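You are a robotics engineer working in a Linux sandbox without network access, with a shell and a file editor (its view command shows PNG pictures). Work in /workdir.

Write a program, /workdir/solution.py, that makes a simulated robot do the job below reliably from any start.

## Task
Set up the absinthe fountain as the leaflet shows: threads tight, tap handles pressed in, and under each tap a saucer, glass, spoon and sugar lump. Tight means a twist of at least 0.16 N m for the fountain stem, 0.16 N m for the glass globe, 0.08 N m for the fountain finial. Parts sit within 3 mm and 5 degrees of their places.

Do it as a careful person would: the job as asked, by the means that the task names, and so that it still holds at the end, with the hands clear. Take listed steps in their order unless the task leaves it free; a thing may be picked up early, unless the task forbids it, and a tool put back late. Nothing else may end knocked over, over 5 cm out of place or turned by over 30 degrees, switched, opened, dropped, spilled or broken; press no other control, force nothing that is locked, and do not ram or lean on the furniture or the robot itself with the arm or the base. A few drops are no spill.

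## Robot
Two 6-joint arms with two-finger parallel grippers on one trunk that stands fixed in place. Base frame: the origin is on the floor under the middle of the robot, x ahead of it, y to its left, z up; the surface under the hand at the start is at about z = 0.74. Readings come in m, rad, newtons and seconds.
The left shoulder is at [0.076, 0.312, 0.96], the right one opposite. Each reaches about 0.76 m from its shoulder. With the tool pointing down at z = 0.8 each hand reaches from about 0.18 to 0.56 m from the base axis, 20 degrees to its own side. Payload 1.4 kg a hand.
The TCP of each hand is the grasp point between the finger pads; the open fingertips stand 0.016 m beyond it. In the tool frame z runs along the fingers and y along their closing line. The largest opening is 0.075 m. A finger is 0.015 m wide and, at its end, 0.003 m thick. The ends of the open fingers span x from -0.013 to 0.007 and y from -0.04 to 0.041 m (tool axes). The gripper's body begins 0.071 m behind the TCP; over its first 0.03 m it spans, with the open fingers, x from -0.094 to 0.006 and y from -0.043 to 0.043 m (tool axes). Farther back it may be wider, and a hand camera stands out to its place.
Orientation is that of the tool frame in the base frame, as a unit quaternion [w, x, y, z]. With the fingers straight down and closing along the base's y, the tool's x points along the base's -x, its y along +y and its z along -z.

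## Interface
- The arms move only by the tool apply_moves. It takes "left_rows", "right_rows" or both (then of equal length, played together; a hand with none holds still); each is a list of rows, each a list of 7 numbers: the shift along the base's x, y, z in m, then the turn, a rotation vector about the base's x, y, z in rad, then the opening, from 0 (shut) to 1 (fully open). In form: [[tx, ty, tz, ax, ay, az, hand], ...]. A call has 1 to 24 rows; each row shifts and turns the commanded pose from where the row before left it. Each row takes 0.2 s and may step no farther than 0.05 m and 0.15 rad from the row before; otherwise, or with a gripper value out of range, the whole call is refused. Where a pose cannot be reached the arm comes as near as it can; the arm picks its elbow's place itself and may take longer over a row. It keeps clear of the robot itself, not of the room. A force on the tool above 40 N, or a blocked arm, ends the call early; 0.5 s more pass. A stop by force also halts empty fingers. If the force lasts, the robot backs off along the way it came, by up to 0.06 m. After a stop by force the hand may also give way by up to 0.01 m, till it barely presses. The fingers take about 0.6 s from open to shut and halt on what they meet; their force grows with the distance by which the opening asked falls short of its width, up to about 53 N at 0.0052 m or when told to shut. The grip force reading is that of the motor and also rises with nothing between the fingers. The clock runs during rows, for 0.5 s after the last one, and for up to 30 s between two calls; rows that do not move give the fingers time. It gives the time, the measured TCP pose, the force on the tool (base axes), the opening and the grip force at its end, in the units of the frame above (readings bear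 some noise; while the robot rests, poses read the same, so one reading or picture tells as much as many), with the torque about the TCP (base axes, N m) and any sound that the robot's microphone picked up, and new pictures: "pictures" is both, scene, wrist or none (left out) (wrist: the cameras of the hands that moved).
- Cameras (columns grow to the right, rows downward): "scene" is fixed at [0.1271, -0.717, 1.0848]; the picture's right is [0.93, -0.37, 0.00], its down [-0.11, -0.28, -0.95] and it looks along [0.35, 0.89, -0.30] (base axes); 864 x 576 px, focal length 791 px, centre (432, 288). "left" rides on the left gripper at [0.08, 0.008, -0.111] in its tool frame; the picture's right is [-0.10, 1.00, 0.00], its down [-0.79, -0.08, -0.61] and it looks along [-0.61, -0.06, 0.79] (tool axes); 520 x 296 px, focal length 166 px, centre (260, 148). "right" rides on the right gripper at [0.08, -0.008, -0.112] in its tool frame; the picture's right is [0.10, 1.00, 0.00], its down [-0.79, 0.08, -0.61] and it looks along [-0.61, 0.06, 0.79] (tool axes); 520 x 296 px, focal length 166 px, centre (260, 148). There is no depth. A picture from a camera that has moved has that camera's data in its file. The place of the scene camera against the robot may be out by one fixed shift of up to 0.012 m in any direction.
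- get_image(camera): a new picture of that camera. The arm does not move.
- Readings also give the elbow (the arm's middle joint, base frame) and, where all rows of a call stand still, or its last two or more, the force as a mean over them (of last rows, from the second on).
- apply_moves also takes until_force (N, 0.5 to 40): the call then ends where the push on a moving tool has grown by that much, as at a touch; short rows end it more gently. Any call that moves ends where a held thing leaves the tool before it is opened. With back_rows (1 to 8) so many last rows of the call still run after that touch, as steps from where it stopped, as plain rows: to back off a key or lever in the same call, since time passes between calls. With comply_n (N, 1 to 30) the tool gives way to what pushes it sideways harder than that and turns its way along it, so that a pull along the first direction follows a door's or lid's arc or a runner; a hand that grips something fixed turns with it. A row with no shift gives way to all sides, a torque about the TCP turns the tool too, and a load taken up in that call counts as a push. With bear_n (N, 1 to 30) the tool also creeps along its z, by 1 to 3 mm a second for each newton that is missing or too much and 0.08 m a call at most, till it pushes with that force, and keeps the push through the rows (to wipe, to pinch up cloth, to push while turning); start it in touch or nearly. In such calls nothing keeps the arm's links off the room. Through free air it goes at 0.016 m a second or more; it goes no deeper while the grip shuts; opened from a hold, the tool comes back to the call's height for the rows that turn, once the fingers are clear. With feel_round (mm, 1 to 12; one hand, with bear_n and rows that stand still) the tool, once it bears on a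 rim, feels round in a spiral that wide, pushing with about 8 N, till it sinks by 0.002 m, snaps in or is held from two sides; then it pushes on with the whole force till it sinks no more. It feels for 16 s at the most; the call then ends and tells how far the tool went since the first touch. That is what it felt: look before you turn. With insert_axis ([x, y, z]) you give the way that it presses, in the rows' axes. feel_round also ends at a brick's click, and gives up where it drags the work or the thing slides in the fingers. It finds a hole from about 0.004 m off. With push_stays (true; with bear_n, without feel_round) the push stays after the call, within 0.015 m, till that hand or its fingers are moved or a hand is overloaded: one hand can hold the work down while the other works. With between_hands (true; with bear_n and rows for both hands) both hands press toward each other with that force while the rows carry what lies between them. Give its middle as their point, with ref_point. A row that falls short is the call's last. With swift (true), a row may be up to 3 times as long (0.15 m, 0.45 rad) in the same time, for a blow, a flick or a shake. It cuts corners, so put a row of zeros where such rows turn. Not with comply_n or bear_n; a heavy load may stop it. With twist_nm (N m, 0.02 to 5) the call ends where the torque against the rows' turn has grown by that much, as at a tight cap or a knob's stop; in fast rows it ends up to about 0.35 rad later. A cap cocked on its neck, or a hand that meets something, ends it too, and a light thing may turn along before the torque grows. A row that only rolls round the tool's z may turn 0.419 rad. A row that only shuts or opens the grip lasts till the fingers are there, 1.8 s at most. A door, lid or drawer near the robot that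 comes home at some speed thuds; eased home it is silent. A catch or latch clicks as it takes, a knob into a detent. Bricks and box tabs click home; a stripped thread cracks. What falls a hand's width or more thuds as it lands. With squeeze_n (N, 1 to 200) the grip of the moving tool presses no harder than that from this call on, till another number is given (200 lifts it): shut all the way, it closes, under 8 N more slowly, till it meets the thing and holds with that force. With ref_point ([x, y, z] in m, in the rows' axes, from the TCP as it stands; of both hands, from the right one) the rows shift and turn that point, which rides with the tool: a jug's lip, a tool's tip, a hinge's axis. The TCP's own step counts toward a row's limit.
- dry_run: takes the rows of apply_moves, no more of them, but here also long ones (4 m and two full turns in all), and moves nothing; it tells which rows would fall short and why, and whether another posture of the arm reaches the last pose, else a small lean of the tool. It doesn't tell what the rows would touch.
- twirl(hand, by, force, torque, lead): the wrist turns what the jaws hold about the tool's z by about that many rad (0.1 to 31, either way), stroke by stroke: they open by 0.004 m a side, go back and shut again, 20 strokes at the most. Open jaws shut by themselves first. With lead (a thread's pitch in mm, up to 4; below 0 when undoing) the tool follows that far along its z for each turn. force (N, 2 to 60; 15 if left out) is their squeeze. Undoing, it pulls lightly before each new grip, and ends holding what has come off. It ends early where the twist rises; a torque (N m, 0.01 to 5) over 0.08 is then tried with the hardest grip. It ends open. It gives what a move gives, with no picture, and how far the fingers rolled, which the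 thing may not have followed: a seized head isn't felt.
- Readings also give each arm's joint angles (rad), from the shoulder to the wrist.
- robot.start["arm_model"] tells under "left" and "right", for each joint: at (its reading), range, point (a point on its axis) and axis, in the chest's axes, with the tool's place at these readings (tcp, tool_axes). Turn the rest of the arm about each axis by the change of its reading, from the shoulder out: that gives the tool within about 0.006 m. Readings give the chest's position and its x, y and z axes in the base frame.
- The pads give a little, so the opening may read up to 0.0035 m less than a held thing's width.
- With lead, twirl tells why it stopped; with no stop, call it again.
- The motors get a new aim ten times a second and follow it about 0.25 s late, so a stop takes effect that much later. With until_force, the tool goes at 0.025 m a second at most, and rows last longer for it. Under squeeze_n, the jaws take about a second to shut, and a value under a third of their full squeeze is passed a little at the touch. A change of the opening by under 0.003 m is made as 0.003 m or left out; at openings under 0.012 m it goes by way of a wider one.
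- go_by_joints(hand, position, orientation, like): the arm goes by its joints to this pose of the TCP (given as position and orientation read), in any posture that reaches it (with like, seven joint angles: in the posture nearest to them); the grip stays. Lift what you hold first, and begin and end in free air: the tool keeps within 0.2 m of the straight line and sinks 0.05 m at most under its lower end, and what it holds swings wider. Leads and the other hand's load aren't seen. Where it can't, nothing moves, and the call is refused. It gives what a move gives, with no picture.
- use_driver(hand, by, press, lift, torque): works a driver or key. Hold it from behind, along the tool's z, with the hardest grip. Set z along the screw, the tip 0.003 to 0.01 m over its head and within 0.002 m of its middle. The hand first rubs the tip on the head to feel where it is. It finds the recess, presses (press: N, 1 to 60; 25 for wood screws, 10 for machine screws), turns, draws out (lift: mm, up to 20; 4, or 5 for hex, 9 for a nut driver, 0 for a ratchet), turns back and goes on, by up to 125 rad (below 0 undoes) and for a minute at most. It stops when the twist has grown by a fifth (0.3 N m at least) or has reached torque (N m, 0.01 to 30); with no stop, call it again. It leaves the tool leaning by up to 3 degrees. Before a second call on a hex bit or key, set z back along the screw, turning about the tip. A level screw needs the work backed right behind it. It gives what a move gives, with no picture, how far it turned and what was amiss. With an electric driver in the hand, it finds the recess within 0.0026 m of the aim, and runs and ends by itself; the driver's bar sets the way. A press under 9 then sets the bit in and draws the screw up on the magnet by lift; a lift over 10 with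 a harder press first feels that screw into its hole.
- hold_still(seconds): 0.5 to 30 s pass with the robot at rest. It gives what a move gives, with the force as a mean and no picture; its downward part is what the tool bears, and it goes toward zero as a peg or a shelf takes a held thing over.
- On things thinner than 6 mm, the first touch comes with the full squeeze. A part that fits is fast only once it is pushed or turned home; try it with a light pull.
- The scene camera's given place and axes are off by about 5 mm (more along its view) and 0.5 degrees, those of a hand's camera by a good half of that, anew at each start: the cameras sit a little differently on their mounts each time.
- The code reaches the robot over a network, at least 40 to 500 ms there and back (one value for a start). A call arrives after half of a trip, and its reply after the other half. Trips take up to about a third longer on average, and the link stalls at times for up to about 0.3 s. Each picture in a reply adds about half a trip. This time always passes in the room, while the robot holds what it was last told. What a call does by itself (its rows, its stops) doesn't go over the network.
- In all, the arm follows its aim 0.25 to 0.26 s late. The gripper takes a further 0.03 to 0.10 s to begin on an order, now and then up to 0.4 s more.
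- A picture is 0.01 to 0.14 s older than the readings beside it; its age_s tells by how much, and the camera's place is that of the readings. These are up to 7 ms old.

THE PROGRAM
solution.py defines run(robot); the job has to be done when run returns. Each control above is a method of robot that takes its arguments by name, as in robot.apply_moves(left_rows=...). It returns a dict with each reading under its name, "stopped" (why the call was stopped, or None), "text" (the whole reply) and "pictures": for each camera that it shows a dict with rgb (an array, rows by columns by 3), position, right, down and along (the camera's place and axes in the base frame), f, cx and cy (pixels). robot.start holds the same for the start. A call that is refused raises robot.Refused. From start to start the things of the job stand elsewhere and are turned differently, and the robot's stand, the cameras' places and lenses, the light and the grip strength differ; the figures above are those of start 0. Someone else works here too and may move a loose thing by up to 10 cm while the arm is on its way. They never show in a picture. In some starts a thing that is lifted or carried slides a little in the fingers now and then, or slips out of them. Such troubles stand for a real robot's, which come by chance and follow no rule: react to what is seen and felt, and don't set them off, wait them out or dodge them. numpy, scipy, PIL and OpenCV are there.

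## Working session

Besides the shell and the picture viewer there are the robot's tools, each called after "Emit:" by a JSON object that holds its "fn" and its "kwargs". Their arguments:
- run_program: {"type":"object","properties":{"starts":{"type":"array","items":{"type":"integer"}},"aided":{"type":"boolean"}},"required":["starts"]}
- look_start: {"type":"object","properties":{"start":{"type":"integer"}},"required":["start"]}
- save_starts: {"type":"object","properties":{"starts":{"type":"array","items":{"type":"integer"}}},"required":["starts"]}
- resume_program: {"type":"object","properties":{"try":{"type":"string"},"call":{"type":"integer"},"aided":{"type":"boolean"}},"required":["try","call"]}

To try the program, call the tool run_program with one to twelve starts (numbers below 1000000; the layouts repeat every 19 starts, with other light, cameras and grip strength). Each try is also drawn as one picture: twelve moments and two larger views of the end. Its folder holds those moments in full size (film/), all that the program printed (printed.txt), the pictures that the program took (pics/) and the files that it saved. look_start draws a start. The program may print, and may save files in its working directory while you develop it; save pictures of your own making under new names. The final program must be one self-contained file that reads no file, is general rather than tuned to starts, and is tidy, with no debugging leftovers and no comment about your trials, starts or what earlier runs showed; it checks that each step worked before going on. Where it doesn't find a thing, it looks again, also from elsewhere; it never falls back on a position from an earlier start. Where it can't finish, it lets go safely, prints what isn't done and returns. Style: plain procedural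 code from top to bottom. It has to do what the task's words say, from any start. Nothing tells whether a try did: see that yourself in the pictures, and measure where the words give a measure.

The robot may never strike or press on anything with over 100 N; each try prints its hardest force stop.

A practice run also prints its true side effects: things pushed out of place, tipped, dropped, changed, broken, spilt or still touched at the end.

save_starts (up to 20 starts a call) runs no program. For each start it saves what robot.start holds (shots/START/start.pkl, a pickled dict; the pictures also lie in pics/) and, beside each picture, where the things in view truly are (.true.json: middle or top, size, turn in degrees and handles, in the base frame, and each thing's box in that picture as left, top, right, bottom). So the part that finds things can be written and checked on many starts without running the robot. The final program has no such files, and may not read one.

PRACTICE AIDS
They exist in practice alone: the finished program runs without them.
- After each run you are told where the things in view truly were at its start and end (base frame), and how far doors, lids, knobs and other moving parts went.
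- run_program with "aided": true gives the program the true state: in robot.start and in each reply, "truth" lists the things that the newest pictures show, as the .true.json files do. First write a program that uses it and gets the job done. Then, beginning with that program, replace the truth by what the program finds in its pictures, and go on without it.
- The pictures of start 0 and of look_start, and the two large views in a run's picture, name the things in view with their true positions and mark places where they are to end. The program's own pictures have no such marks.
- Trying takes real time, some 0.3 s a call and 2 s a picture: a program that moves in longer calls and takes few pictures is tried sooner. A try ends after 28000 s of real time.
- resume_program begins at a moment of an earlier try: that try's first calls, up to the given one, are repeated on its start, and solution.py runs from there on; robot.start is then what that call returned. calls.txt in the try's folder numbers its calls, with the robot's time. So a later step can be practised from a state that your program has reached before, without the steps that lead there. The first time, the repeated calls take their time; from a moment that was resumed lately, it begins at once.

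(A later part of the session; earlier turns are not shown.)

Emit:
{"fn": "run_program", "kwargs": {"starts": [0,1,2,3,4,5,6,7,8,9,10,11]}}

```text
start 0: the program ran to its end; ended at 138 s after 95 calls; force stops 0; side effects: none; picture: runs/006_start0/film.png
truly, at the start (base frame, m): marble plinth middle [0.481, 0.239, 0.756], turned -88.0 degrees; tap bar middle [0.37, 0.23, 0.777], turned -90.0 degrees; rubber washer middle [0.358, 0.446, 0.757], turned -112.0 degrees; ice guard middle [0.486, -0.133, 0.796], turned -138.0 degrees; fountain lid middle [0.501, -0.024, 0.758], turned -90.0 degrees; bistro saucer middle [0.39, 0.774, 0.75], turned 50.0 degrees; absinthe glass middle [0.652, 0.642, 0.802], turned 125.0 degrees; absinthe spoon middle [0.481, 0.603, 0.753], turned -168.0 degrees; sugar lump middle [0.381, -0.181, 0.752], turned -136.0 degrees; bistro saucer middle [0.534, 0.718, 0.75], turned -86.0 degrees; absinthe glass middle [0.668, 0.755, 0.802], turned 88.0 degrees; absinthe spoon middle [0.498, 0.525, 0.753], turned -168.0 degrees; sugar lump middle [0.363, -0.21, 0.752], turned -106.0 degrees; fountain stem middle [0.629, 0.508, 0.759], turned 24.0 degrees; glass globe middle [0.631, -0.15, 0.797], turned 84.0 degrees; fountain finial middle [0.313, 0.112, 0.751], turned 42.0 degrees
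truly, at the end (base frame, m): marble plinth middle [0.481, 0.239, 0.756], turned -88.0 degrees; tap bar middle [0.37, 0.23, 0.777], turned -90.0 degrees; rubber washer middle [0.358, 0.446, 0.757], turned -112.0 degrees; ice guard middle [0.486, -0.133, 0.796], turned -138.0 degrees; fountain lid middle [0.501, -0.024, 0.758], turned -90.0 degrees; bistro saucer middle [0.39, 0.774, 0.75], turned 50.0 degrees; absinthe glass middle [0.652, 0.642, 0.802], turned 125.0 degrees; absinthe spoon middle [0.481, 0.603, 0.753], turned -168.0 degrees; sugar lump middle [0.381, -0.181, 0.752], turned -136.0 degrees; bistro saucer middle [0.534, 0.718, 0.75], turned -86.0 degrees; absinthe glass middle [0.668, 0.755, 0.802], turned 88.0 degrees; absinthe spoon middle [0.498, 0.525, 0.753], turned -168.0 degrees; sugar lump middle [0.363, -0.21, 0.752], turned -106.0 degrees; fountain stem middle [0.629, 0.508, 0.759], turned 24.0 degrees; glass globe middle [0.631, -0.15, 0.797], turned 84.0 degrees; fountain finial middle [0.313, 0.112, 0.751], turned 42.0 degrees
cpu 2.7501304409999996 137.2 6085
[[-0.999 -0.212  0.049 -1.867  0.173  2.125  0.     0.001  0.     0.017  0.045 -0.001 -0.147 -0.206 -0.224  1.363  1.814 -4.239]
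 [-0.064 -0.043  0.118 -4.055 -1.976  1.04   0.    -0.002  0.     0.007  0.097  0.005  0.145 -0.005  0.009 -0.011  1.05  -3.003]]
[[0.08  0.113 0.136 0.124 0.046 0.295 0.    0.006 0.005 0.049 0.101 0.07  0.046 0.183 0.232 0.686 0.334 0.348]
 [0.056 0.149 0.152 0.127 0.059 0.3   0.    0.007 0.005 0.051 0.111 0.07  0.051 0.181 0.233 0.705 0.386 0.466]]

start 1: the program ran to its end; ended at 134 s after 95 calls; force stops 0; side effects: none; picture: runs/006_start1/film.png
truly, at the start (base frame, m): marble plinth middle [0.492, 0.233, 0.756], turned -90.0 degrees; tap bar middle [0.341, 0.214, 0.777], turned -90.0 degrees; rubber washer middle [0.346, 0.426, 0.757], turned -81.0 degrees; ice guard middle [0.595, -0.063, 0.796], turned 95.0 degrees; fountain lid middle [0.482, -0.031, 0.758], turned -32.0 degrees; bistro saucer middle [0.348, 0.733, 0.75], turned 97.0 degrees; absinthe glass middle [0.642, 0.68, 0.802], turned 104.0 degrees; absinthe spoon middle [0.471, 0.603, 0.753], turned 177.0 degrees; sugar lump middle [0.459, -0.26, 0.752], turned -135.0 degrees; bistro saucer middle [0.499, 0.732, 0.75], turned 138.0 degrees; absinthe glass middle [0.655, 0.778, 0.802], turned -13.0 degrees; absinthe spoon middle [0.468, 0.523, 0.753], turned 177.0 degrees; sugar lump middle [0.442, -0.29, 0.752], turned -105.0 degrees; fountain stem middle [0.649, 0.481, 0.76], turned -57.0 degrees; glass globe middle [0.7, -0.074, 0.81], turned -86.0 degrees; fountain finial middle [0.419, -0.176, 0.751], turned -164.0 degrees
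truly, at the end (base frame, m): marble plinth middle [0.492, 0.233, 0.756], turned -90.0 degrees; tap bar middle [0.341, 0.214, 0.777], turned -90.0 degrees; rubber washer middle [0.346, 0.426, 0.757], turned -81.0 degrees; ice guard middle [0.595, -0.063, 0.796], turned 95.0 degrees; fountain lid middle [0.482, -0.031, 0.758], turned -32.0 degrees; bistro saucer middle [0.348, 0.733, 0.75], turned 97.0 degrees; absinthe glass middle [0.642, 0.68, 0.802], turned 104.0 degrees; absinthe spoon middle [0.471, 0.603, 0.753], turned 177.0 degrees; sugar lump middle [0.459, -0.26, 0.752], turned -135.0 degrees; bistro saucer middle [0.499, 0.732, 0.75], turned 138.0 degrees; absinthe glass middle [0.655, 0.778, 0.802], turned -13.0 degrees; absinthe spoon middle [0.468, 0.523, 0.753], turned 177.0 degrees; sugar lump middle [0.442, -0.29, 0.752], turned -105.0 degrees; fountain stem middle [0.649, 0.481, 0.76], turned -57.0 degrees; glass globe middle [0.7, -0.074, 0.81], turned -86.0 degrees; fountain finial middle [0.419, -0.176, 0.751], turned -164.0 degrees
cpu 3.8519357260000002 132.0 8627
[[ 2.144 -0.361  0.537 -0.991  0.36   2.876  0.     0.002  0.001 -0.026  0.062  0.     0.085  0.138  0.025  1.715  2.63   0.042]
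 [-2.014  0.576  0.199  4.346 -0.029 -0.276  0.     0.007  0.001  0.081  0.151  0.004 -0.124  0.08   0.134 -2.712 -1.257 -0.242]]
[[0.068 0.108 0.13  0.116 0.044 0.295 0.    0.006 0.005 0.049 0.101 0.07  0.048 0.181 0.233 0.664 0.332 0.377]
 [0.053 0.128 0.128 0.107 0.046 0.298 0.    0.006 0.005 0.049 0.107 0.07  0.041 0.182 0.232 0.676 0.32  0.371]]

start 2: the program ran to its end; ended at 133 s after 95 calls; force stops 0; side effects: none; picture: runs/006_start2/film.png
truly, at the start (base frame, m): marble plinth middle [0.384, 0.313, 0.756], turned 89.0 degrees; tap bar middle [0.265, 0.303, 0.777], turned -96.0 degrees; rubber washer middle [0.27, 0.568, 0.757], turned -106.0 degrees; ice guard middle [0.469, -0.048, 0.796], turned -29.0 degrees; fountain lid middle [0.529, -0.15, 0.758], turned -60.0 degrees; bistro saucer middle [0.29, 0.831, 0.75], turned -85.0 degrees; absinthe glass middle [0.614, 0.667, 0.802], turned 5.0 degrees; absinthe spoon middle [0.405, 0.665, 0.753], turned -178.0 degrees; sugar lump middle [0.307, -0.164, 0.752], turned -109.0 degrees; bistro saucer middle [0.481, 0.818, 0.75], turned -101.0 degrees; absinthe glass middle [0.602, 0.807, 0.802], turned -65.0 degrees; absinthe spoon middle [0.408, 0.585, 0.753], turned -178.0 degrees; sugar lump middle [0.305, -0.198, 0.752], turned -79.0 degrees; fountain stem middle [0.571, 0.59, 0.76], turned -96.0 degrees; glass globe middle [0.636, 0.047, 0.797], turned -7.0 degrees; fountain finial middle [0.415, -0.141, 0.751], turned -52.0 degrees
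truly, at the end (base frame, m): marble plinth middle [0.384, 0.313, 0.756], turned 89.0 degrees; tap bar middle [0.265, 0.303, 0.777], turned -96.0 degrees; ice guard middle [0.469, -0.048, 0.796], turned -29.0 degrees; fountain lid middle [0.529, -0.15, 0.758], turned -60.0 degrees; bistro saucer middle [0.29, 0.831, 0.75], turned -85.0 degrees; absinthe glass middle [0.614, 0.667, 0.802], turned 5.0 degrees; absinthe spoon middle [0.405, 0.665, 0.753], turned -178.0 degrees; sugar lump middle [0.307, -0.164, 0.752], turned -109.0 degrees; bistro saucer middle [0.481, 0.818, 0.75], turned -101.0 degrees; sugar lump middle [0.305, -0.198, 0.752], turned -79.0 degrees; fountain stem middle [0.571, 0.59, 0.76], turned -96.0 degrees; glass globe middle [0.636, 0.047, 0.797], turned -7.0 degrees; fountain finial middle [0.415, -0.141, 0.751], turned -52.0 degrees; tap handle middle [0.325, 0.056, 0.748], turned -163.0 degrees; tap handle middle [0.452, 0.071, 0.748], turned -158.0 degrees; service coupe middle [0.3, -0.45, 0.799], turned -90.0 degrees
cpu 3.1508338919999996 132.1 5847
[[-2.753  0.065  0.127  4.446  1.784  4.88   0.    -0.     0.     0.061  0.106 -0.001  0.224  0.423  0.223  1.641  2.863  1.523]
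 [ 2.404 -0.294  0.099 -3.047 -0.961  1.693  0.     0.002 -0.    -0.054 -0.002  0.004 -0.299  0.029  0.047 -0.127 -0.71   3.11 ]]
[[0.085 0.105 0.125 0.113 0.044 0.296 0.    0.006 0.005 0.048 0.102 0.07  0.044 0.181 0.233 0.654 0.293 0.336]
 [0.051 0.149 0.151 0.125 0.06  0.301 0.    0.007 0.005 0.053 0.113 0.07  0.058 0.183 0.232 0.693 0.422 0.5  ]]

start 3: the program ran to its end; ended at 151 s after 95 calls; force stops 0; side effects: none; picture: runs/006_start3/film.png
truly, at the start (base frame, m): marble plinth middle [0.444, 0.275, 0.756], turned -93.0 degrees; tap bar middle [0.307, 0.257, 0.777], turned -102.0 degrees; rubber washer middle [0.306, 0.457, 0.757], turned -79.0 degrees; ice guard middle [0.455, -0.071, 0.796], turned 166.0 degrees; fountain lid middle [0.538, -0.276, 0.758], turned -125.0 degrees; bistro saucer middle [0.341, 0.729, 0.75], turned 118.0 degrees; absinthe glass middle [0.629, 0.566, 0.802], turned 93.0 degrees; absinthe spoon middle [0.494, 0.593, 0.753], turned 169.0 degrees; sugar lump middle [0.374, -0.245, 0.752], turned -130.0 degrees; bistro saucer middle [0.49, 0.728, 0.75], turned -174.0 degrees; absinthe glass middle [0.608, 0.681, 0.802], turned 0.0 degrees; absinthe spoon middle [0.479, 0.514, 0.753], turned 169.0 degrees; sugar lump middle [0.359, -0.276, 0.752], turned -100.0 degrees; fountain stem middle [0.685, 0.487, 0.86], turned -84.0 degrees; glass globe middle [0.624, -0.062, 0.81], turned -96.0 degrees; fountain finial middle [0.304, 0.069, 0.751], turned 120.0 degrees
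truly, at the end (base frame, m): marble plinth middle [0.444, 0.275, 0.756], turned -93.0 degrees; tap bar middle [0.307, 0.257, 0.777], turned -102.0 degrees; rubber washer middle [0.306, 0.457, 0.757], turned -79.0 degrees; ice guard middle [0.455, -0.071, 0.796], turned 166.0 degrees; fountain lid middle [0.538, -0.276, 0.758], turned -125.0 degrees; bistro saucer middle [0.341, 0.729, 0.75], turned 118.0 degrees; absinthe glass middle [0.629, 0.566, 0.802], turned 93.0 degrees; absinthe spoon middle [0.494, 0.593, 0.753], turned 169.0 degrees; sugar lump middle [0.374, -0.245, 0.752], turned -130.0 degrees; bistro saucer middle [0.49, 0.728, 0.75], turned -174.0 degrees; absinthe glass middle [0.608, 0.681, 0.802], turned 0.0 degrees; absinthe spoon middle [0.479, 0.514, 0.753], turned 169.0 degrees; sugar lump middle [0.359, -0.276, 0.752], turned -100.0 degrees; fountain stem middle [0.685, 0.487, 0.86], turned -84.0 degrees; glass globe middle [0.624, -0.062, 0.81], turned -96.0 degrees; fountain finial middle [0.304, 0.069, 0.751], turned 120.0 degrees
cpu 3.423172888 149.9 7297
[[-0.083 -0.168 -0.035  0.518  0.231  1.794  0.    -0.003  0.     0.039  0.095  0.     0.157  0.042  0.06  -1.936 -3.192  1.723]
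 [-0.304 -0.168  0.158 -0.105 -1.495 -3.262  0.     0.     0.     0.005 -0.006  0.002 -0.154  0.039 -0.042  1.129  0.643 -3.642]]
[[0.08  0.108 0.131 0.118 0.045 0.295 0.    0.006 0.005 0.049 0.101 0.07  0.046 0.181 0.233 0.687 0.335 0.36 ]
 [0.057 0.145 0.146 0.121 0.054 0.3   0.    0.007 0.005 0.051 0.11  0.07  0.054 0.182 0.232 0.69  0.417 0.48 ]]

start 4: the program ran to its end; ended at 148 s after 95 calls; force stops 0; side effects: none; picture: runs/006_start4/film.png
truly, at the start (base frame, m): marble plinth middle [0.45, 0.18, 0.756], turned -90.0 degrees; tap bar middle [0.341, 0.241, 0.777], turned -85.0 degrees; rubber washer middle [0.315, 0.44, 0.757], turned -53.0 degrees; ice guard middle [0.432, -0.213, 0.796], turned 78.0 degrees; fountain lid middle [0.464, -0.113, 0.758], turned -109.0 degrees; bistro saucer middle [0.341, 0.671, 0.75], turned -97.0 degrees; absinthe glass middle [0.608, 0.469, 0.802], turned -120.0 degrees; absinthe spoon middle [0.455, 0.553, 0.753], turned -178.0 degrees; sugar lump middle [0.307, -0.285, 0.752], turned -108.0 degrees; bistro saucer middle [0.498, 0.706, 0.75], turned -65.0 degrees; absinthe glass middle [0.628, 0.684, 0.802], turned 86.0 degrees; absinthe spoon middle [0.458, 0.473, 0.753], turned -178.0 degrees; sugar lump middle [0.305, -0.319, 0.752], turned -78.0 degrees; fountain stem middle [0.628, 0.45, 0.76], turned -100.0 degrees; glass globe middle [0.654, -0.164, 0.797], turned 143.0 degrees; fountain finial middle [0.435, -0.026, 0.751], turned -153.0 degrees
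truly, at the end (base frame, m): marble plinth middle [0.45, 0.18, 0.756], turned -90.0 degrees; tap bar middle [0.341, 0.241, 0.777], turned -85.0 degrees; rubber washer middle [0.315, 0.44, 0.757], turned -53.0 degrees; ice guard middle [0.432, -0.213, 0.796], turned 78.0 degrees; fountain lid middle [0.464, -0.113, 0.758], turned -109.0 degrees; bistro saucer middle [0.341, 0.671, 0.75], turned -97.0 degrees; absinthe glass middle [0.608, 0.469, 0.802], turned -120.0 degrees; absinthe spoon middle [0.455, 0.553, 0.753], turned -178.0 degrees; sugar lump middle [0.307, -0.285, 0.752], turned -108.0 degrees; bistro saucer middle [0.498, 0.706, 0.75], turned -65.0 degrees; absinthe glass middle [0.628, 0.684, 0.802], turned 86.0 degrees; absinthe spoon middle [0.458, 0.473, 0.753], turned -178.0 degrees; sugar lump middle [0.305, -0.319, 0.752], turned -78.0 degrees; fountain stem middle [0.628, 0.45, 0.76], turned -100.0 degrees; glass globe middle [0.654, -0.164, 0.797], turned 143.0 degrees; fountain finial middle [0.435, -0.026, 0.751], turned -153.0 degrees
cpu 2.819464482 146.6 6997
[[ 2.602 -0.098 -0.002 -3.846  1.256  0.556  0.     0.003  0.     0.002  0.05   0.002  0.117 -0.13  -0.158  1.762 -0.485 -4.235]
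 [-2.768  0.277  0.56   1.116 -1.524 -2.553  0.    -0.001  0.001 -0.011  0.011 -0.     0.02   0.093 -0.019  2.247 -3.195  0.296]]
[[0.074 0.113 0.138 0.122 0.044 0.295 0.    0.006 0.005 0.049 0.101 0.07  0.044 0.18  0.232 0.676 0.334 0.337]
 [0.058 0.141 0.139 0.113 0.055 0.299 0.    0.007 0.005 0.051 0.111 0.07  0.053 0.182 0.233 0.699 0.393 0.444]]

start 5: the program ran to its end; ended at 147 s after 95 calls; force stops 0; side effects: none; picture: runs/006_start5/film.png
truly, at the start (base frame, m): marble plinth middle [0.481, 0.224, 0.756], turned -90.0 degrees; tap bar middle [0.351, 0.246, 0.777], turned -85.0 degrees; rubber washer middle [0.35, 0.442, 0.757], turned -110.0 degrees; ice guard middle [0.468, -0.293, 0.796], turned 174.0 degrees; fountain lid middle [0.493, -0.024, 0.758], turned -107.0 degrees; bistro saucer middle [0.417, 0.741, 0.75], turned -84.0 degrees; absinthe glass middle [0.665, 0.591, 0.802], turned 6.0 degrees; absinthe spoon middle [0.526, 0.564, 0.753], turned 178.0 degrees; sugar lump middle [0.474, -0.186, 0.752], turned -92.0 degrees; bistro saucer middle [0.547, 0.713, 0.75], turned -97.0 degrees; absinthe glass middle [0.67, 0.727, 0.802], turned 0.0 degrees; absinthe spoon middle [0.523, 0.484, 0.753], turned 178.0 degrees; sugar lump middle [0.482, -0.219, 0.752], turned -62.0 degrees; fountain stem middle [0.718, 0.498, 0.86], turned -155.0 degrees; glass globe middle [0.679, -0.152, 0.797], turned 169.0 degrees; fountain finial middle [0.545, -0.116, 0.751], turned -4.0 degrees
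truly, at the end (base frame, m): marble plinth middle [0.481, 0.224, 0.756], turned -90.0 degrees; tap bar middle [0.351, 0.246, 0.777], turned -85.0 degrees; rubber washer middle [0.35, 0.442, 0.757], turned -110.0 degrees; ice guard middle [0.468, -0.293, 0.796], turned 174.0 degrees; fountain lid middle [0.493, -0.024, 0.758], turned -107.0 degrees; bistro saucer middle [0.417, 0.741, 0.75], turned -84.0 degrees; absinthe glass middle [0.665, 0.591, 0.802], turned 6.0 degrees; absinthe spoon middle [0.526, 0.564, 0.753], turned 178.0 degrees; sugar lump middle [0.474, -0.186, 0.752], turned -92.0 degrees; bistro saucer middle [0.547, 0.713, 0.75], turned -97.0 degrees; absinthe glass middle [0.67, 0.727, 0.802], turned 0.0 degrees; absinthe spoon middle [0.523, 0.484, 0.753], turned 178.0 degrees; sugar lump middle [0.482, -0.219, 0.752], turned -62.0 degrees; fountain stem middle [0.718, 0.498, 0.86], turned -155.0 degrees; glass globe middle [0.679, -0.152, 0.797], turned 169.0 degrees; fountain finial middle [0.545, -0.116, 0.751], turned -4.0 degrees
cpu 3.5365718690000003 145.1 10424
[[-1.178  0.146 -0.031  0.487 -1.924  0.852  0.     0.002  0.     0.027  0.11   0.001  0.112  0.377  0.316 -1.247  0.306  5.409]
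 [ 0.375  0.053 -0.002 -1.12  -0.687  0.032  0.     0.004  0.    -0.     0.052  0.014  0.004 -0.132 -0.074 -0.91  -0.622 -8.093]]
[[0.065 0.101 0.12  0.106 0.041 0.295 0.    0.006 0.005 0.048 0.099 0.07  0.044 0.181 0.232 0.64  0.29  0.337]
 [0.05  0.126 0.13  0.099 0.046 0.296 0.    0.007 0.005 0.048 0.107 0.07  0.045 0.18  0.231 0.692 0.304 0.387]]

start 6: the program ran to its end; ended at 159 s after 95 calls; force stops 0; side effects: none; picture: runs/006_start6/film.png
truly, at the start (base frame, m): marble plinth middle [0.428, 0.261, 0.756], turned -89.0 degrees; tap bar middle [0.32, 0.272, 0.777], turned -88.0 degrees; rubber washer middle [0.312, 0.476, 0.757], turned -101.0 degrees; ice guard middle [0.485, -0.05, 0.796], turned 23.0 degrees; fountain lid middle [0.489, -0.145, 0.758], turned -9.0 degrees; bistro saucer middle [0.302, 0.702, 0.75], turned 97.0 degrees; absinthe glass middle [0.59, 0.603, 0.802], turned 105.0 degrees; absinthe spoon middle [0.447, 0.585, 0.753], turned 178.0 degrees; sugar lump middle [0.323, -0.24, 0.752], turned -80.0 degrees; bistro saucer middle [0.49, 0.738, 0.75], turned -104.0 degrees; absinthe glass middle [0.643, 0.713, 0.802], turned 162.0 degrees; absinthe spoon middle [0.444, 0.505, 0.753], turned 178.0 degrees; sugar lump middle [0.338, -0.27, 0.752], turned -50.0 degrees; fountain stem middle [0.633, 0.492, 0.86], turned -97.0 degrees; glass globe middle [0.607, -0.061, 0.81], turned -87.0 degrees; fountain finial middle [0.556, -0.268, 0.751], turned 1.0 degrees
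truly, at the end (base frame, m): marble plinth middle [0.428, 0.261, 0.756], turned -89.0 degrees; tap bar middle [0.32, 0.272, 0.777], turned -88.0 degrees; rubber washer middle [0.312, 0.476, 0.757], turned -101.0 degrees; ice guard middle [0.485, -0.05, 0.796], turned 23.0 degrees; fountain lid middle [0.489, -0.145, 0.758], turned -9.0 degrees; bistro saucer middle [0.302, 0.702, 0.75], turned 97.0 degrees; absinthe glass middle [0.59, 0.603, 0.802], turned 105.0 degrees; absinthe spoon middle [0.447, 0.585, 0.753], turned 178.0 degrees; sugar lump middle [0.323, -0.24, 0.752], turned -80.0 degrees; bistro saucer middle [0.49, 0.738, 0.75], turned -104.0 degrees; absinthe glass middle [0.643, 0.713, 0.802], turned 162.0 degrees; absinthe spoon middle [0.444, 0.505, 0.753], turned 178.0 degrees; sugar lump middle [0.338, -0.27, 0.752], turned -50.0 degrees; fountain stem middle [0.633, 0.492, 0.86], turned -97.0 degrees; glass globe middle [0.607, -0.061, 0.81], turned -87.0 degrees; fountain finial middle [0.556, -0.268, 0.751], turned 1.0 degrees
cpu 3.763203035 157.0 9714
[[ 0.953  0.123  0.029  1.632  0.983 -0.634  0.     0.003  0.     0.009 -0.018  0.001  0.17   0.045  0.005  1.371  0.76  -2.484]
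 [-0.588  0.259 -0.012  3.59   0.048 -0.259  0.    -0.009  0.     0.028  0.144  0.006  0.123 -0.025  0.062 -3.176  0.391  5.214]]
[[0.07  0.105 0.126 0.112 0.045 0.295 0.    0.006 0.005 0.048 0.101 0.07  0.047 0.181 0.233 0.68  0.318 0.338]
 [0.051 0.13  0.128 0.104 0.047 0.298 0.    0.007 0.005 0.05  0.108 0.07  0.046 0.181 0.233 0.649 0.345 0.415]]

start 7: the program ran to its end; ended at 135 s after 95 calls; force stops 0; side effects: none; picture: runs/006_start7/film.png
truly, at the start (base frame, m): marble plinth middle [0.377, 0.149, 0.756], turned -89.0 degrees; tap bar middle [0.269, 0.203, 0.777], turned -88.0 degrees; rubber washer middle [0.281, 0.442, 0.757], turned -88.0 degrees; ice guard middle [0.379, -0.206, 0.796], turned 140.0 degrees; fountain lid middle [0.403, -0.087, 0.758], turned -84.0 degrees; bistro saucer middle [0.298, 0.659, 0.75], turned 92.0 degrees; absinthe glass middle [0.596, 0.569, 0.802], turned -106.0 degrees; absinthe spoon middle [0.411, 0.517, 0.753], turned 179.0 degrees; sugar lump middle [0.272, -0.257, 0.752], turned -116.0 degrees; bistro saucer middle [0.444, 0.69, 0.75], turned -81.0 degrees; absinthe glass middle [0.584, 0.676, 0.802], turned -91.0 degrees; absinthe spoon middle [0.409, 0.437, 0.753], turned 179.0 degrees; sugar lump middle [0.266, -0.29, 0.752], turned -86.0 degrees; fountain stem middle [0.619, 0.447, 0.86], turned -122.0 degrees; glass globe middle [0.525, -0.212, 0.797], turned 170.0 degrees; fountain finial middle [0.627, -0.338, 0.751], turned -2.0 degrees
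truly, at the end (base frame, m): marble plinth middle [0.377, 0.149, 0.756], turned -89.0 degrees; tap bar middle [0.269, 0.203, 0.777], turned -88.0 degrees; rubber washer middle [0.281, 0.442, 0.757], turned -88.0 degrees; ice guard middle [0.379, -0.206, 0.796], turned 140.0 degrees; fountain lid middle [0.403, -0.087, 0.758], turned -84.0 degrees; bistro saucer middle [0.298, 0.659, 0.75], turned 92.0 degrees; absinthe glass middle [0.596, 0.569, 0.802], turned -106.0 degrees; absinthe spoon middle [0.411, 0.517, 0.753], turned 179.0 degrees; sugar lump middle [0.272, -0.257, 0.752], turned -116.0 degrees; bistro saucer middle [0.444, 0.69, 0.75], turned -81.0 degrees; absinthe glass middle [0.584, 0.676, 0.802], turned -91.0 degrees; absinthe spoon middle [0.409, 0.437, 0.753], turned 179.0 degrees; sugar lump middle [0.266, -0.29, 0.752], turned -86.0 degrees; fountain stem middle [0.619, 0.447, 0.86], turned -122.0 degrees; glass globe middle [0.525, -0.212, 0.797], turned 170.0 degrees; fountain finial middle [0.627, -0.338, 0.751], turned -2.0 degrees
cpu 3.207595794 133.6 5207
[[ 1.18  -0.159 -0.007 -2.986  0.325 -0.987  0.     0.001  0.    -0.025 -0.032  0.002 -0.069  0.119  0.115 -0.365 -1.472  8.282]
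 [-1.746  0.107  0.102 -0.117 -1.099  2.891  0.     0.003  0.    -0.008  0.052  0.005  0.17  -0.095 -0.082  1.585  2.778  0.581]]
[[0.075 0.113 0.135 0.124 0.049 0.296 0.    0.007 0.005 0.05  0.102 0.07  0.052 0.182 0.232 0.647 0.37  0.319]
 [0.057 0.141 0.141 0.11  0.059 0.3   0.    0.007 0.005 0.052 0.114 0.07  0.059 0.182 0.234 0.688 0.398 0.429]]

start 8: the program ran to its end; ended at 159 s after 95 calls; force stops 0; side effects: none; picture: runs/006_start8/film.png
truly, at the start (base frame, m): marble plinth middle [0.433, 0.307, 0.756], turned -93.0 degrees; tap bar middle [0.317, 0.251, 0.777], turned -91.0 degrees; rubber washer middle [0.308, 0.455, 0.757], turned -95.0 degrees; ice guard middle [0.601, -0.223, 0.796], turned -130.0 degrees; fountain lid middle [0.418, -0.005, 0.758], turned -23.0 degrees; bistro saucer middle [0.339, 0.783, 0.75], turned -159.0 degrees; absinthe glass middle [0.586, 0.697, 0.802], turned -91.0 degrees; absinthe spoon middle [0.439, 0.642, 0.753], turned -178.0 degrees; sugar lump middle [0.389, -0.139, 0.752], turned -77.0 degrees; bistro saucer middle [0.479, 0.772, 0.75], turned -89.0 degrees; absinthe glass middle [0.617, 0.788, 0.802], turned -1.0 degrees; absinthe spoon middle [0.441, 0.562, 0.753], turned -178.0 degrees; sugar lump middle [0.405, -0.169, 0.752], turned -47.0 degrees; fountain stem middle [0.654, 0.538, 0.76], turned -114.0 degrees; glass globe middle [0.633, -0.005, 0.81], turned -93.0 degrees; fountain finial middle [0.529, -0.046, 0.751], turned -145.0 degrees
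truly, at the end (base frame, m): marble plinth middle [0.433, 0.307, 0.756], turned -93.0 degrees; tap bar middle [0.317, 0.251, 0.777], turned -91.0 degrees; rubber washer middle [0.308, 0.455, 0.757], turned -95.0 degrees; ice guard middle [0.601, -0.223, 0.796], turned -130.0 degrees; fountain lid middle [0.418, -0.005, 0.758], turned -23.0 degrees; bistro saucer middle [0.339, 0.783, 0.75], turned -159.0 degrees; absinthe glass middle [0.586, 0.697, 0.802], turned -91.0 degrees; absinthe spoon middle [0.439, 0.642, 0.753], turned -178.0 degrees; sugar lump middle [0.389, -0.139, 0.752], turned -77.0 degrees; bistro saucer middle [0.479, 0.772, 0.75], turned -89.0 degrees; absinthe glass middle [0.617, 0.788, 0.802], turned -1.0 degrees; absinthe spoon middle [0.441, 0.562, 0.753], turned -178.0 degrees; sugar lump middle [0.405, -0.169, 0.752], turned -47.0 degrees; fountain stem middle [0.654, 0.538, 0.76], turned -114.0 degrees; glass globe middle [0.633, -0.005, 0.81], turned -93.0 degrees; fountain finial middle [0.529, -0.046, 0.751], turned -145.0 degrees
cpu 3.401050781 157.5 5672
[[-0.873  0.11   0.344 -0.763  1.256 -0.289  0.     0.005  0.001  0.003  0.096 -0.001  0.204  0.147  0.172 -1.885  3.892  0.798]
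 [ 0.457  0.205  0.082 -3.121 -1.869  3.561  0.     0.007 -0.     0.006  0.028  0.007  0.181  0.035  0.112 -1.577  2.824  2.31 ]]
[[0.079 0.121 0.144 0.129 0.048 0.296 0.    0.007 0.005 0.05  0.101 0.07  0.053 0.182 0.234 0.673 0.356 0.364]
 [0.054 0.138 0.141 0.121 0.051 0.3   0.    0.007 0.005 0.05  0.11  0.07  0.048 0.181 0.233 0.665 0.39  0.437]]

start 9: the program ran to its end; ended at 132 s after 95 calls; force stops 0; side effects: none; picture: runs/006_start9/film.png
truly, at the start (base frame, m): marble plinth middle [0.428, 0.284, 0.756], turned 89.0 degrees; tap bar middle [0.32, 0.23, 0.777], turned -90.0 degrees; rubber washer middle [0.32, 0.455, 0.757], turned -90.0 degrees; ice guard middle [0.575, -0.257, 0.796], turned -54.0 degrees; fountain lid middle [0.47, -0.016, 0.758], turned -130.0 degrees; bistro saucer middle [0.326, 0.73, 0.75], turned 49.0 degrees; absinthe glass middle [0.612, 0.529, 0.802], turned -97.0 degrees; absinthe spoon middle [0.443, 0.6, 0.753], turned -180.0 degrees; sugar lump middle [0.33, -0.223, 0.752], turned -105.0 degrees; bistro saucer middle [0.485, 0.72, 0.75], turned -90.0 degrees; absinthe glass middle [0.619, 0.685, 0.802], turned -90.0 degrees; absinthe spoon middle [0.443, 0.52, 0.753], turned -180.0 degrees; sugar lump middle [0.33, -0.257, 0.752], turned -75.0 degrees; fountain stem middle [0.616, 0.773, 0.755], turned 31.0 degrees; glass globe middle [0.652, -0.073, 0.797], turned -25.0 degrees; fountain finial middle [0.529, -0.117, 0.751], turned -162.0 degrees
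truly, at the end (base frame, m): marble plinth middle [0.428, 0.284, 0.756], turned 89.0 degrees; tap bar middle [0.32, 0.23, 0.777], turned -90.0 degrees; ice guard middle [0.575, -0.257, 0.796], turned -54.0 degrees; fountain lid middle [0.47, -0.016, 0.758], turned -130.0 degrees; bistro saucer middle [0.326, 0.73, 0.75], turned 49.0 degrees; absinthe glass middle [0.612, 0.529, 0.802], turned -97.0 degrees; absinthe spoon middle [0.443, 0.6, 0.753], turned -180.0 degrees; sugar lump middle [0.33, -0.223, 0.752], turned -105.0 degrees; bistro saucer middle [0.485, 0.72, 0.75], turned -90.0 degrees; absinthe glass middle [0.619, 0.685, 0.802], turned -90.0 degrees; absinthe spoon middle [0.443, 0.52, 0.753], turned -180.0 degrees; sugar lump middle [0.33, -0.257, 0.752], turned -75.0 degrees; fountain stem middle [0.616, 0.773, 0.755], turned 31.0 degrees; glass globe middle [0.652, -0.073, 0.797], turned -25.0 degrees; fountain finial middle [0.529, -0.117, 0.751], turned -162.0 degrees; tap handle middle [0.293, 0.035, 0.748], turned -74.0 degrees
cpu 3.406462023 131.2 7847
[[-0.512 -0.391  0.38   0.998 -3.382 -2.794  0.     0.002  0.001  0.065  0.111 -0.006 -0.023 -0.228 -0.111 -1.143 -2.275 -0.643]
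 [-0.407 -0.048  0.222  2.406 -0.009  0.219  0.     0.002  0.001 -0.004 -0.015  0.006 -0.312  0.322  0.343 -3.391  1.654  1.439]]
[[0.067 0.106 0.128 0.116 0.044 0.295 0.    0.006 0.005 0.048 0.101 0.07  0.047 0.181 0.232 0.679 0.307 0.349]
 [0.049 0.132 0.131 0.114 0.049 0.299 0.    0.007 0.005 0.05  0.109 0.07  0.047 0.183 0.232 0.668 0.368 0.43 ]]

start 10: the program ran to its end; ended at 134 s after 95 calls; force stops 0; side effects: none; picture: runs/006_start10/film.png
truly, at the start (base frame, m): marble plinth middle [0.444, 0.271, 0.756], turned -93.0 degrees; tap bar middle [0.304, 0.215, 0.777], turned -81.0 degrees; rubber washer middle [0.306, 0.407, 0.757], turned -93.0 degrees; ice guard middle [0.579, -0.04, 0.796], turned -151.0 degrees; fountain lid middle [0.531, -0.264, 0.758], turned 89.0 degrees; bistro saucer middle [0.289, 0.728, 0.75], turned -149.0 degrees; absinthe glass middle [0.618, 0.584, 0.802], turned -95.0 degrees; absinthe spoon middle [0.437, 0.597, 0.753], turned 178.0 degrees; sugar lump middle [0.335, -0.271, 0.752], turned -132.0 degrees; bistro saucer middle [0.46, 0.71, 0.75], turned -80.0 degrees; absinthe glass middle [0.638, 0.707, 0.802], turned 4.0 degrees; absinthe spoon middle [0.434, 0.517, 0.753], turned 178.0 degrees; sugar lump middle [0.32, -0.301, 0.752], turned -102.0 degrees; fountain stem middle [0.632, 0.477, 0.76], turned -124.0 degrees; glass globe middle [0.674, -0.231, 0.797], turned -157.0 degrees; fountain finial middle [0.467, -0.06, 0.751], turned -74.0 degrees
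truly, at the end (base frame, m): marble plinth middle [0.444, 0.271, 0.756], turned -93.0 degrees; tap bar middle [0.304, 0.215, 0.777], turned -81.0 degrees; rubber washer middle [0.306, 0.407, 0.757], turned -93.0 degrees; ice guard middle [0.579, -0.04, 0.796], turned -151.0 degrees; fountain lid middle [0.531, -0.264, 0.758], turned 89.0 degrees; bistro saucer middle [0.289, 0.728, 0.75], turned -149.0 degrees; absinthe glass middle [0.618, 0.584, 0.802], turned -95.0 degrees; absinthe spoon middle [0.437, 0.597, 0.753], turned 178.0 degrees; sugar lump middle [0.335, -0.271, 0.752], turned -132.0 degrees; bistro saucer middle [0.46, 0.71, 0.75], turned -80.0 degrees; absinthe glass middle [0.638, 0.707, 0.802], turned 4.0 degrees; absinthe spoon middle [0.434, 0.517, 0.753], turned 178.0 degrees; sugar lump middle [0.32, -0.301, 0.752], turned -102.0 degrees; fountain stem middle [0.632, 0.477, 0.76], turned -124.0 degrees; glass globe middle [0.674, -0.231, 0.797], turned -157.0 degrees; fountain finial middle [0.467, -0.06, 0.751], turned -74.0 degrees
cpu 3.128542854 133.0 7236
[[ 1.212  0.274 -0.04  -1.371  0.314 -0.122  0.     0.001  0.     0.005  0.016  0.003  0.14   0.157  0.137 -0.496  0.256  1.985]
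 [-1.028  0.548  0.23   1.027 -0.061 -0.738  0.     0.002  0.     0.017  0.054 -0.     0.104  0.043  0.045 -0.684 -2.999 -1.859]]
[[0.076 0.115 0.136 0.12  0.048 0.296 0.    0.007 0.005 0.05  0.103 0.07  0.05  0.182 0.233 0.682 0.359 0.388]
 [0.056 0.139 0.133 0.112 0.051 0.298 0.    0.007 0.005 0.051 0.11  0.07  0.049 0.181 0.232 0.695 0.376 0.44 ]]

start 11: the program ran to its end; ended at 134 s after 95 calls; force stops 0; side effects: none; picture: runs/006_start11/film.png
truly, at the start (base frame, m): marble plinth middle [0.49, 0.243, 0.756], turned -93.0 degrees; tap bar middle [0.362, 0.273, 0.777], turned -89.0 degrees; rubber washer middle [0.367, 0.46, 0.757], turned -84.0 degrees; ice guard middle [0.535, -0.237, 0.796], turned -62.0 degrees; fountain lid middle [0.514, -0.111, 0.758], turned -9.0 degrees; bistro saucer middle [0.392, 0.762, 0.75], turned -178.0 degrees; absinthe glass middle [0.699, 0.625, 0.802], turned 16.0 degrees; absinthe spoon middle [0.481, 0.589, 0.753], turned -173.0 degrees; sugar lump middle [0.399, -0.267, 0.752], turned -111.0 degrees; bistro saucer middle [0.547, 0.727, 0.75], turned -100.0 degrees; absinthe glass middle [0.683, 0.747, 0.802], turned 125.0 degrees; absinthe spoon middle [0.49, 0.51, 0.753], turned -173.0 degrees; sugar lump middle [0.395, -0.301, 0.752], turned -81.0 degrees; fountain stem middle [0.666, 0.485, 0.76], turned -67.0 degrees; glass globe middle [0.668, -0.154, 0.797], turned 123.0 degrees; fountain finial middle [0.361, 0.067, 0.751], turned 95.0 degrees
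truly, at the end (base frame, m): marble plinth middle [0.49, 0.243, 0.756], turned -93.0 degrees; tap bar middle [0.362, 0.273, 0.777], turned -89.0 degrees; rubber washer middle [0.367, 0.46, 0.757], turned -84.0 degrees; ice guard middle [0.535, -0.237, 0.796], turned -62.0 degrees; fountain lid middle [0.514, -0.111, 0.758], turned -9.0 degrees; bistro saucer middle [0.392, 0.762, 0.75], turned -178.0 degrees; absinthe glass middle [0.699, 0.625, 0.802], turned 16.0 degrees; absinthe spoon middle [0.481, 0.589, 0.753], turned -173.0 degrees; sugar lump middle [0.399, -0.267, 0.752], turned -111.0 degrees; bistro saucer middle [0.547, 0.727, 0.75], turned -100.0 degrees; absinthe glass middle [0.683, 0.747, 0.802], turned 125.0 degrees; absinthe spoon middle [0.49, 0.51, 0.753], turned -173.0 degrees; sugar lump middle [0.395, -0.301, 0.752], turned -81.0 degrees; fountain stem middle [0.666, 0.485, 0.76], turned -67.0 degrees; glass globe middle [0.668, -0.154, 0.797], turned 123.0 degrees; fountain finial middle [0.361, 0.067, 0.751], turned 95.0 degrees
cpu 3.738665833 132.4 7040
[[-0.521  0.246 -0.293 -0.233 -0.907 -4.206  0.    -0.001  0.     0.055  0.04   0.001 -0.13   0.095  0.11   0.672  1.826  1.365]
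 [-0.022 -0.194  0.191 -1.748 -1.395 -2.401  0.    -0.003  0.    -0.019  0.107  0.008  0.13  -0.158 -0.172  0.698  0.092  1.565]]
[[0.074 0.115 0.138 0.125 0.045 0.296 0.    0.007 0.005 0.049 0.101 0.07  0.048 0.182 0.232 0.664 0.366 0.37 ]
 [0.054 0.137 0.133 0.11  0.048 0.298 0.    0.007 0.005 0.049 0.108 0.07  0.043 0.18  0.232 0.663 0.304 0.336]]
```

```bash
cd /workdir; ls -la --time-style=full-iso runs/006*/survey.pkl | cut -c24-; head -1 -q runs/006*/printed.txt; cat runs/006_start0/printed.txt
```

```text
t 22920082 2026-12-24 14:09:18.626271215 +0000 runs/006_start0/survey.pkl
t 26817041 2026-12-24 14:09:33.010270569 +0000 runs/006_start1/survey.pkl
t 23579244 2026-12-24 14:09:40.514270232 +0000 runs/006_start10/survey.pkl
t 25515062 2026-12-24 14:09:42.310270152 +0000 runs/006_start11/survey.pkl
t 24182163 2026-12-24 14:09:16.542271309 +0000 runs/006_start2/survey.pkl
t 25153909 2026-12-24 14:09:20.726271121 +0000 runs/006_start3/survey.pkl
t 23687478 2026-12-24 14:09:30.950270662 +0000 runs/006_start4/survey.pkl
t 26940374 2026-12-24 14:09:22.630271035 +0000 runs/006_start5/survey.pkl
t 27196725 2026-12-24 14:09:34.842270487 +0000 runs/006_start6/survey.pkl
t 24151878 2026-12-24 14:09:42.162270158 +0000 runs/006_start7/survey.pkl
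t 24573684 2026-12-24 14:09:44.318270061 +0000 runs/006_start8/survey.pkl
t 26662062 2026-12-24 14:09:30.114270699 +0000 runs/006_start9/survey.pkl
cpu 2.7501304409999996 137.2 6085
cpu 3.8519357260000002 132.0 8627
cpu 3.128542854 133.0 7236
cpu 3.738665833 132.4 7040
cpu 3.1508338919999996 132.1 5847
cpu 3.423172888 149.9 7297
cpu 2.819464482 146.6 6997
cpu 3.5365718690000003 145.1 10424
cpu 3.763203035 157.0 9714
cpu 3.207595794 133.6 5207
cpu 3.401050781 157.5 5672
cpu 3.406462023 131.2 7847
cpu 2.7501304409999996 137.2 6085
[[-0.999 -0.212  0.049 -1.867  0.173  2.125  0.     0.001  0.     0.017  0.045 -0.001 -0.147 -0.206 -0.224  1.363  1.814 -4.239]
 [-0.064 -0.043  0.118 -4.055 -1.976  1.04   0.    -0.002  0.     0.007  0.097  0.005  0.145 -0.005  0.009 -0.011  1.05  -3.003]]
[[0.08  0.113 0.136 0.124 0.046 0.295 0.    0.006 0.005 0.049 0.101 0.07  0.046 0.183 0.232 0.686 0.334 0.348]
 [0.056 0.149 0.152 0.127 0.059 0.3   0.    0.007 0.005 0.051 0.111 0.07  0.051 0.181 0.233 0.705 0.386 0.466]]
```

```bash
cd /workdir; ls; ls src t runs; wc -l src/*.py
```

```text
pics
runs
shots
solution.py
src
start0
t
runs:
002_start6
003_start0
004_start3
004_start6
004_start7
005_start6
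006_start0
006_start1
006_start10
006_start11
006_start2
006_start3
006_start4
006_start5
006_start6
006_start7
006_start8
006_start9

src:
ORDER
arm.py
calib.py
head.py
kin.py
plan.py
solid.py
survey.py

t:
a.png
an1.py
an2.py
an3.py
an4.py
an5.py
b.png
c1.py
design.py
dev.py
ex1.py
ex2.py
ex3.py
ex4.py
k0.py
k1.py
m0.png
m12.png
m18.png
m6.png
mk.py
mont.py
sfm.py
tr.py
  112 src/arm.py
  114 src/calib.py
   11 src/head.py
   97 src/kin.py
  168 src/plan.py
   84 src/solid.py
   45 src/survey.py
  631 total
```

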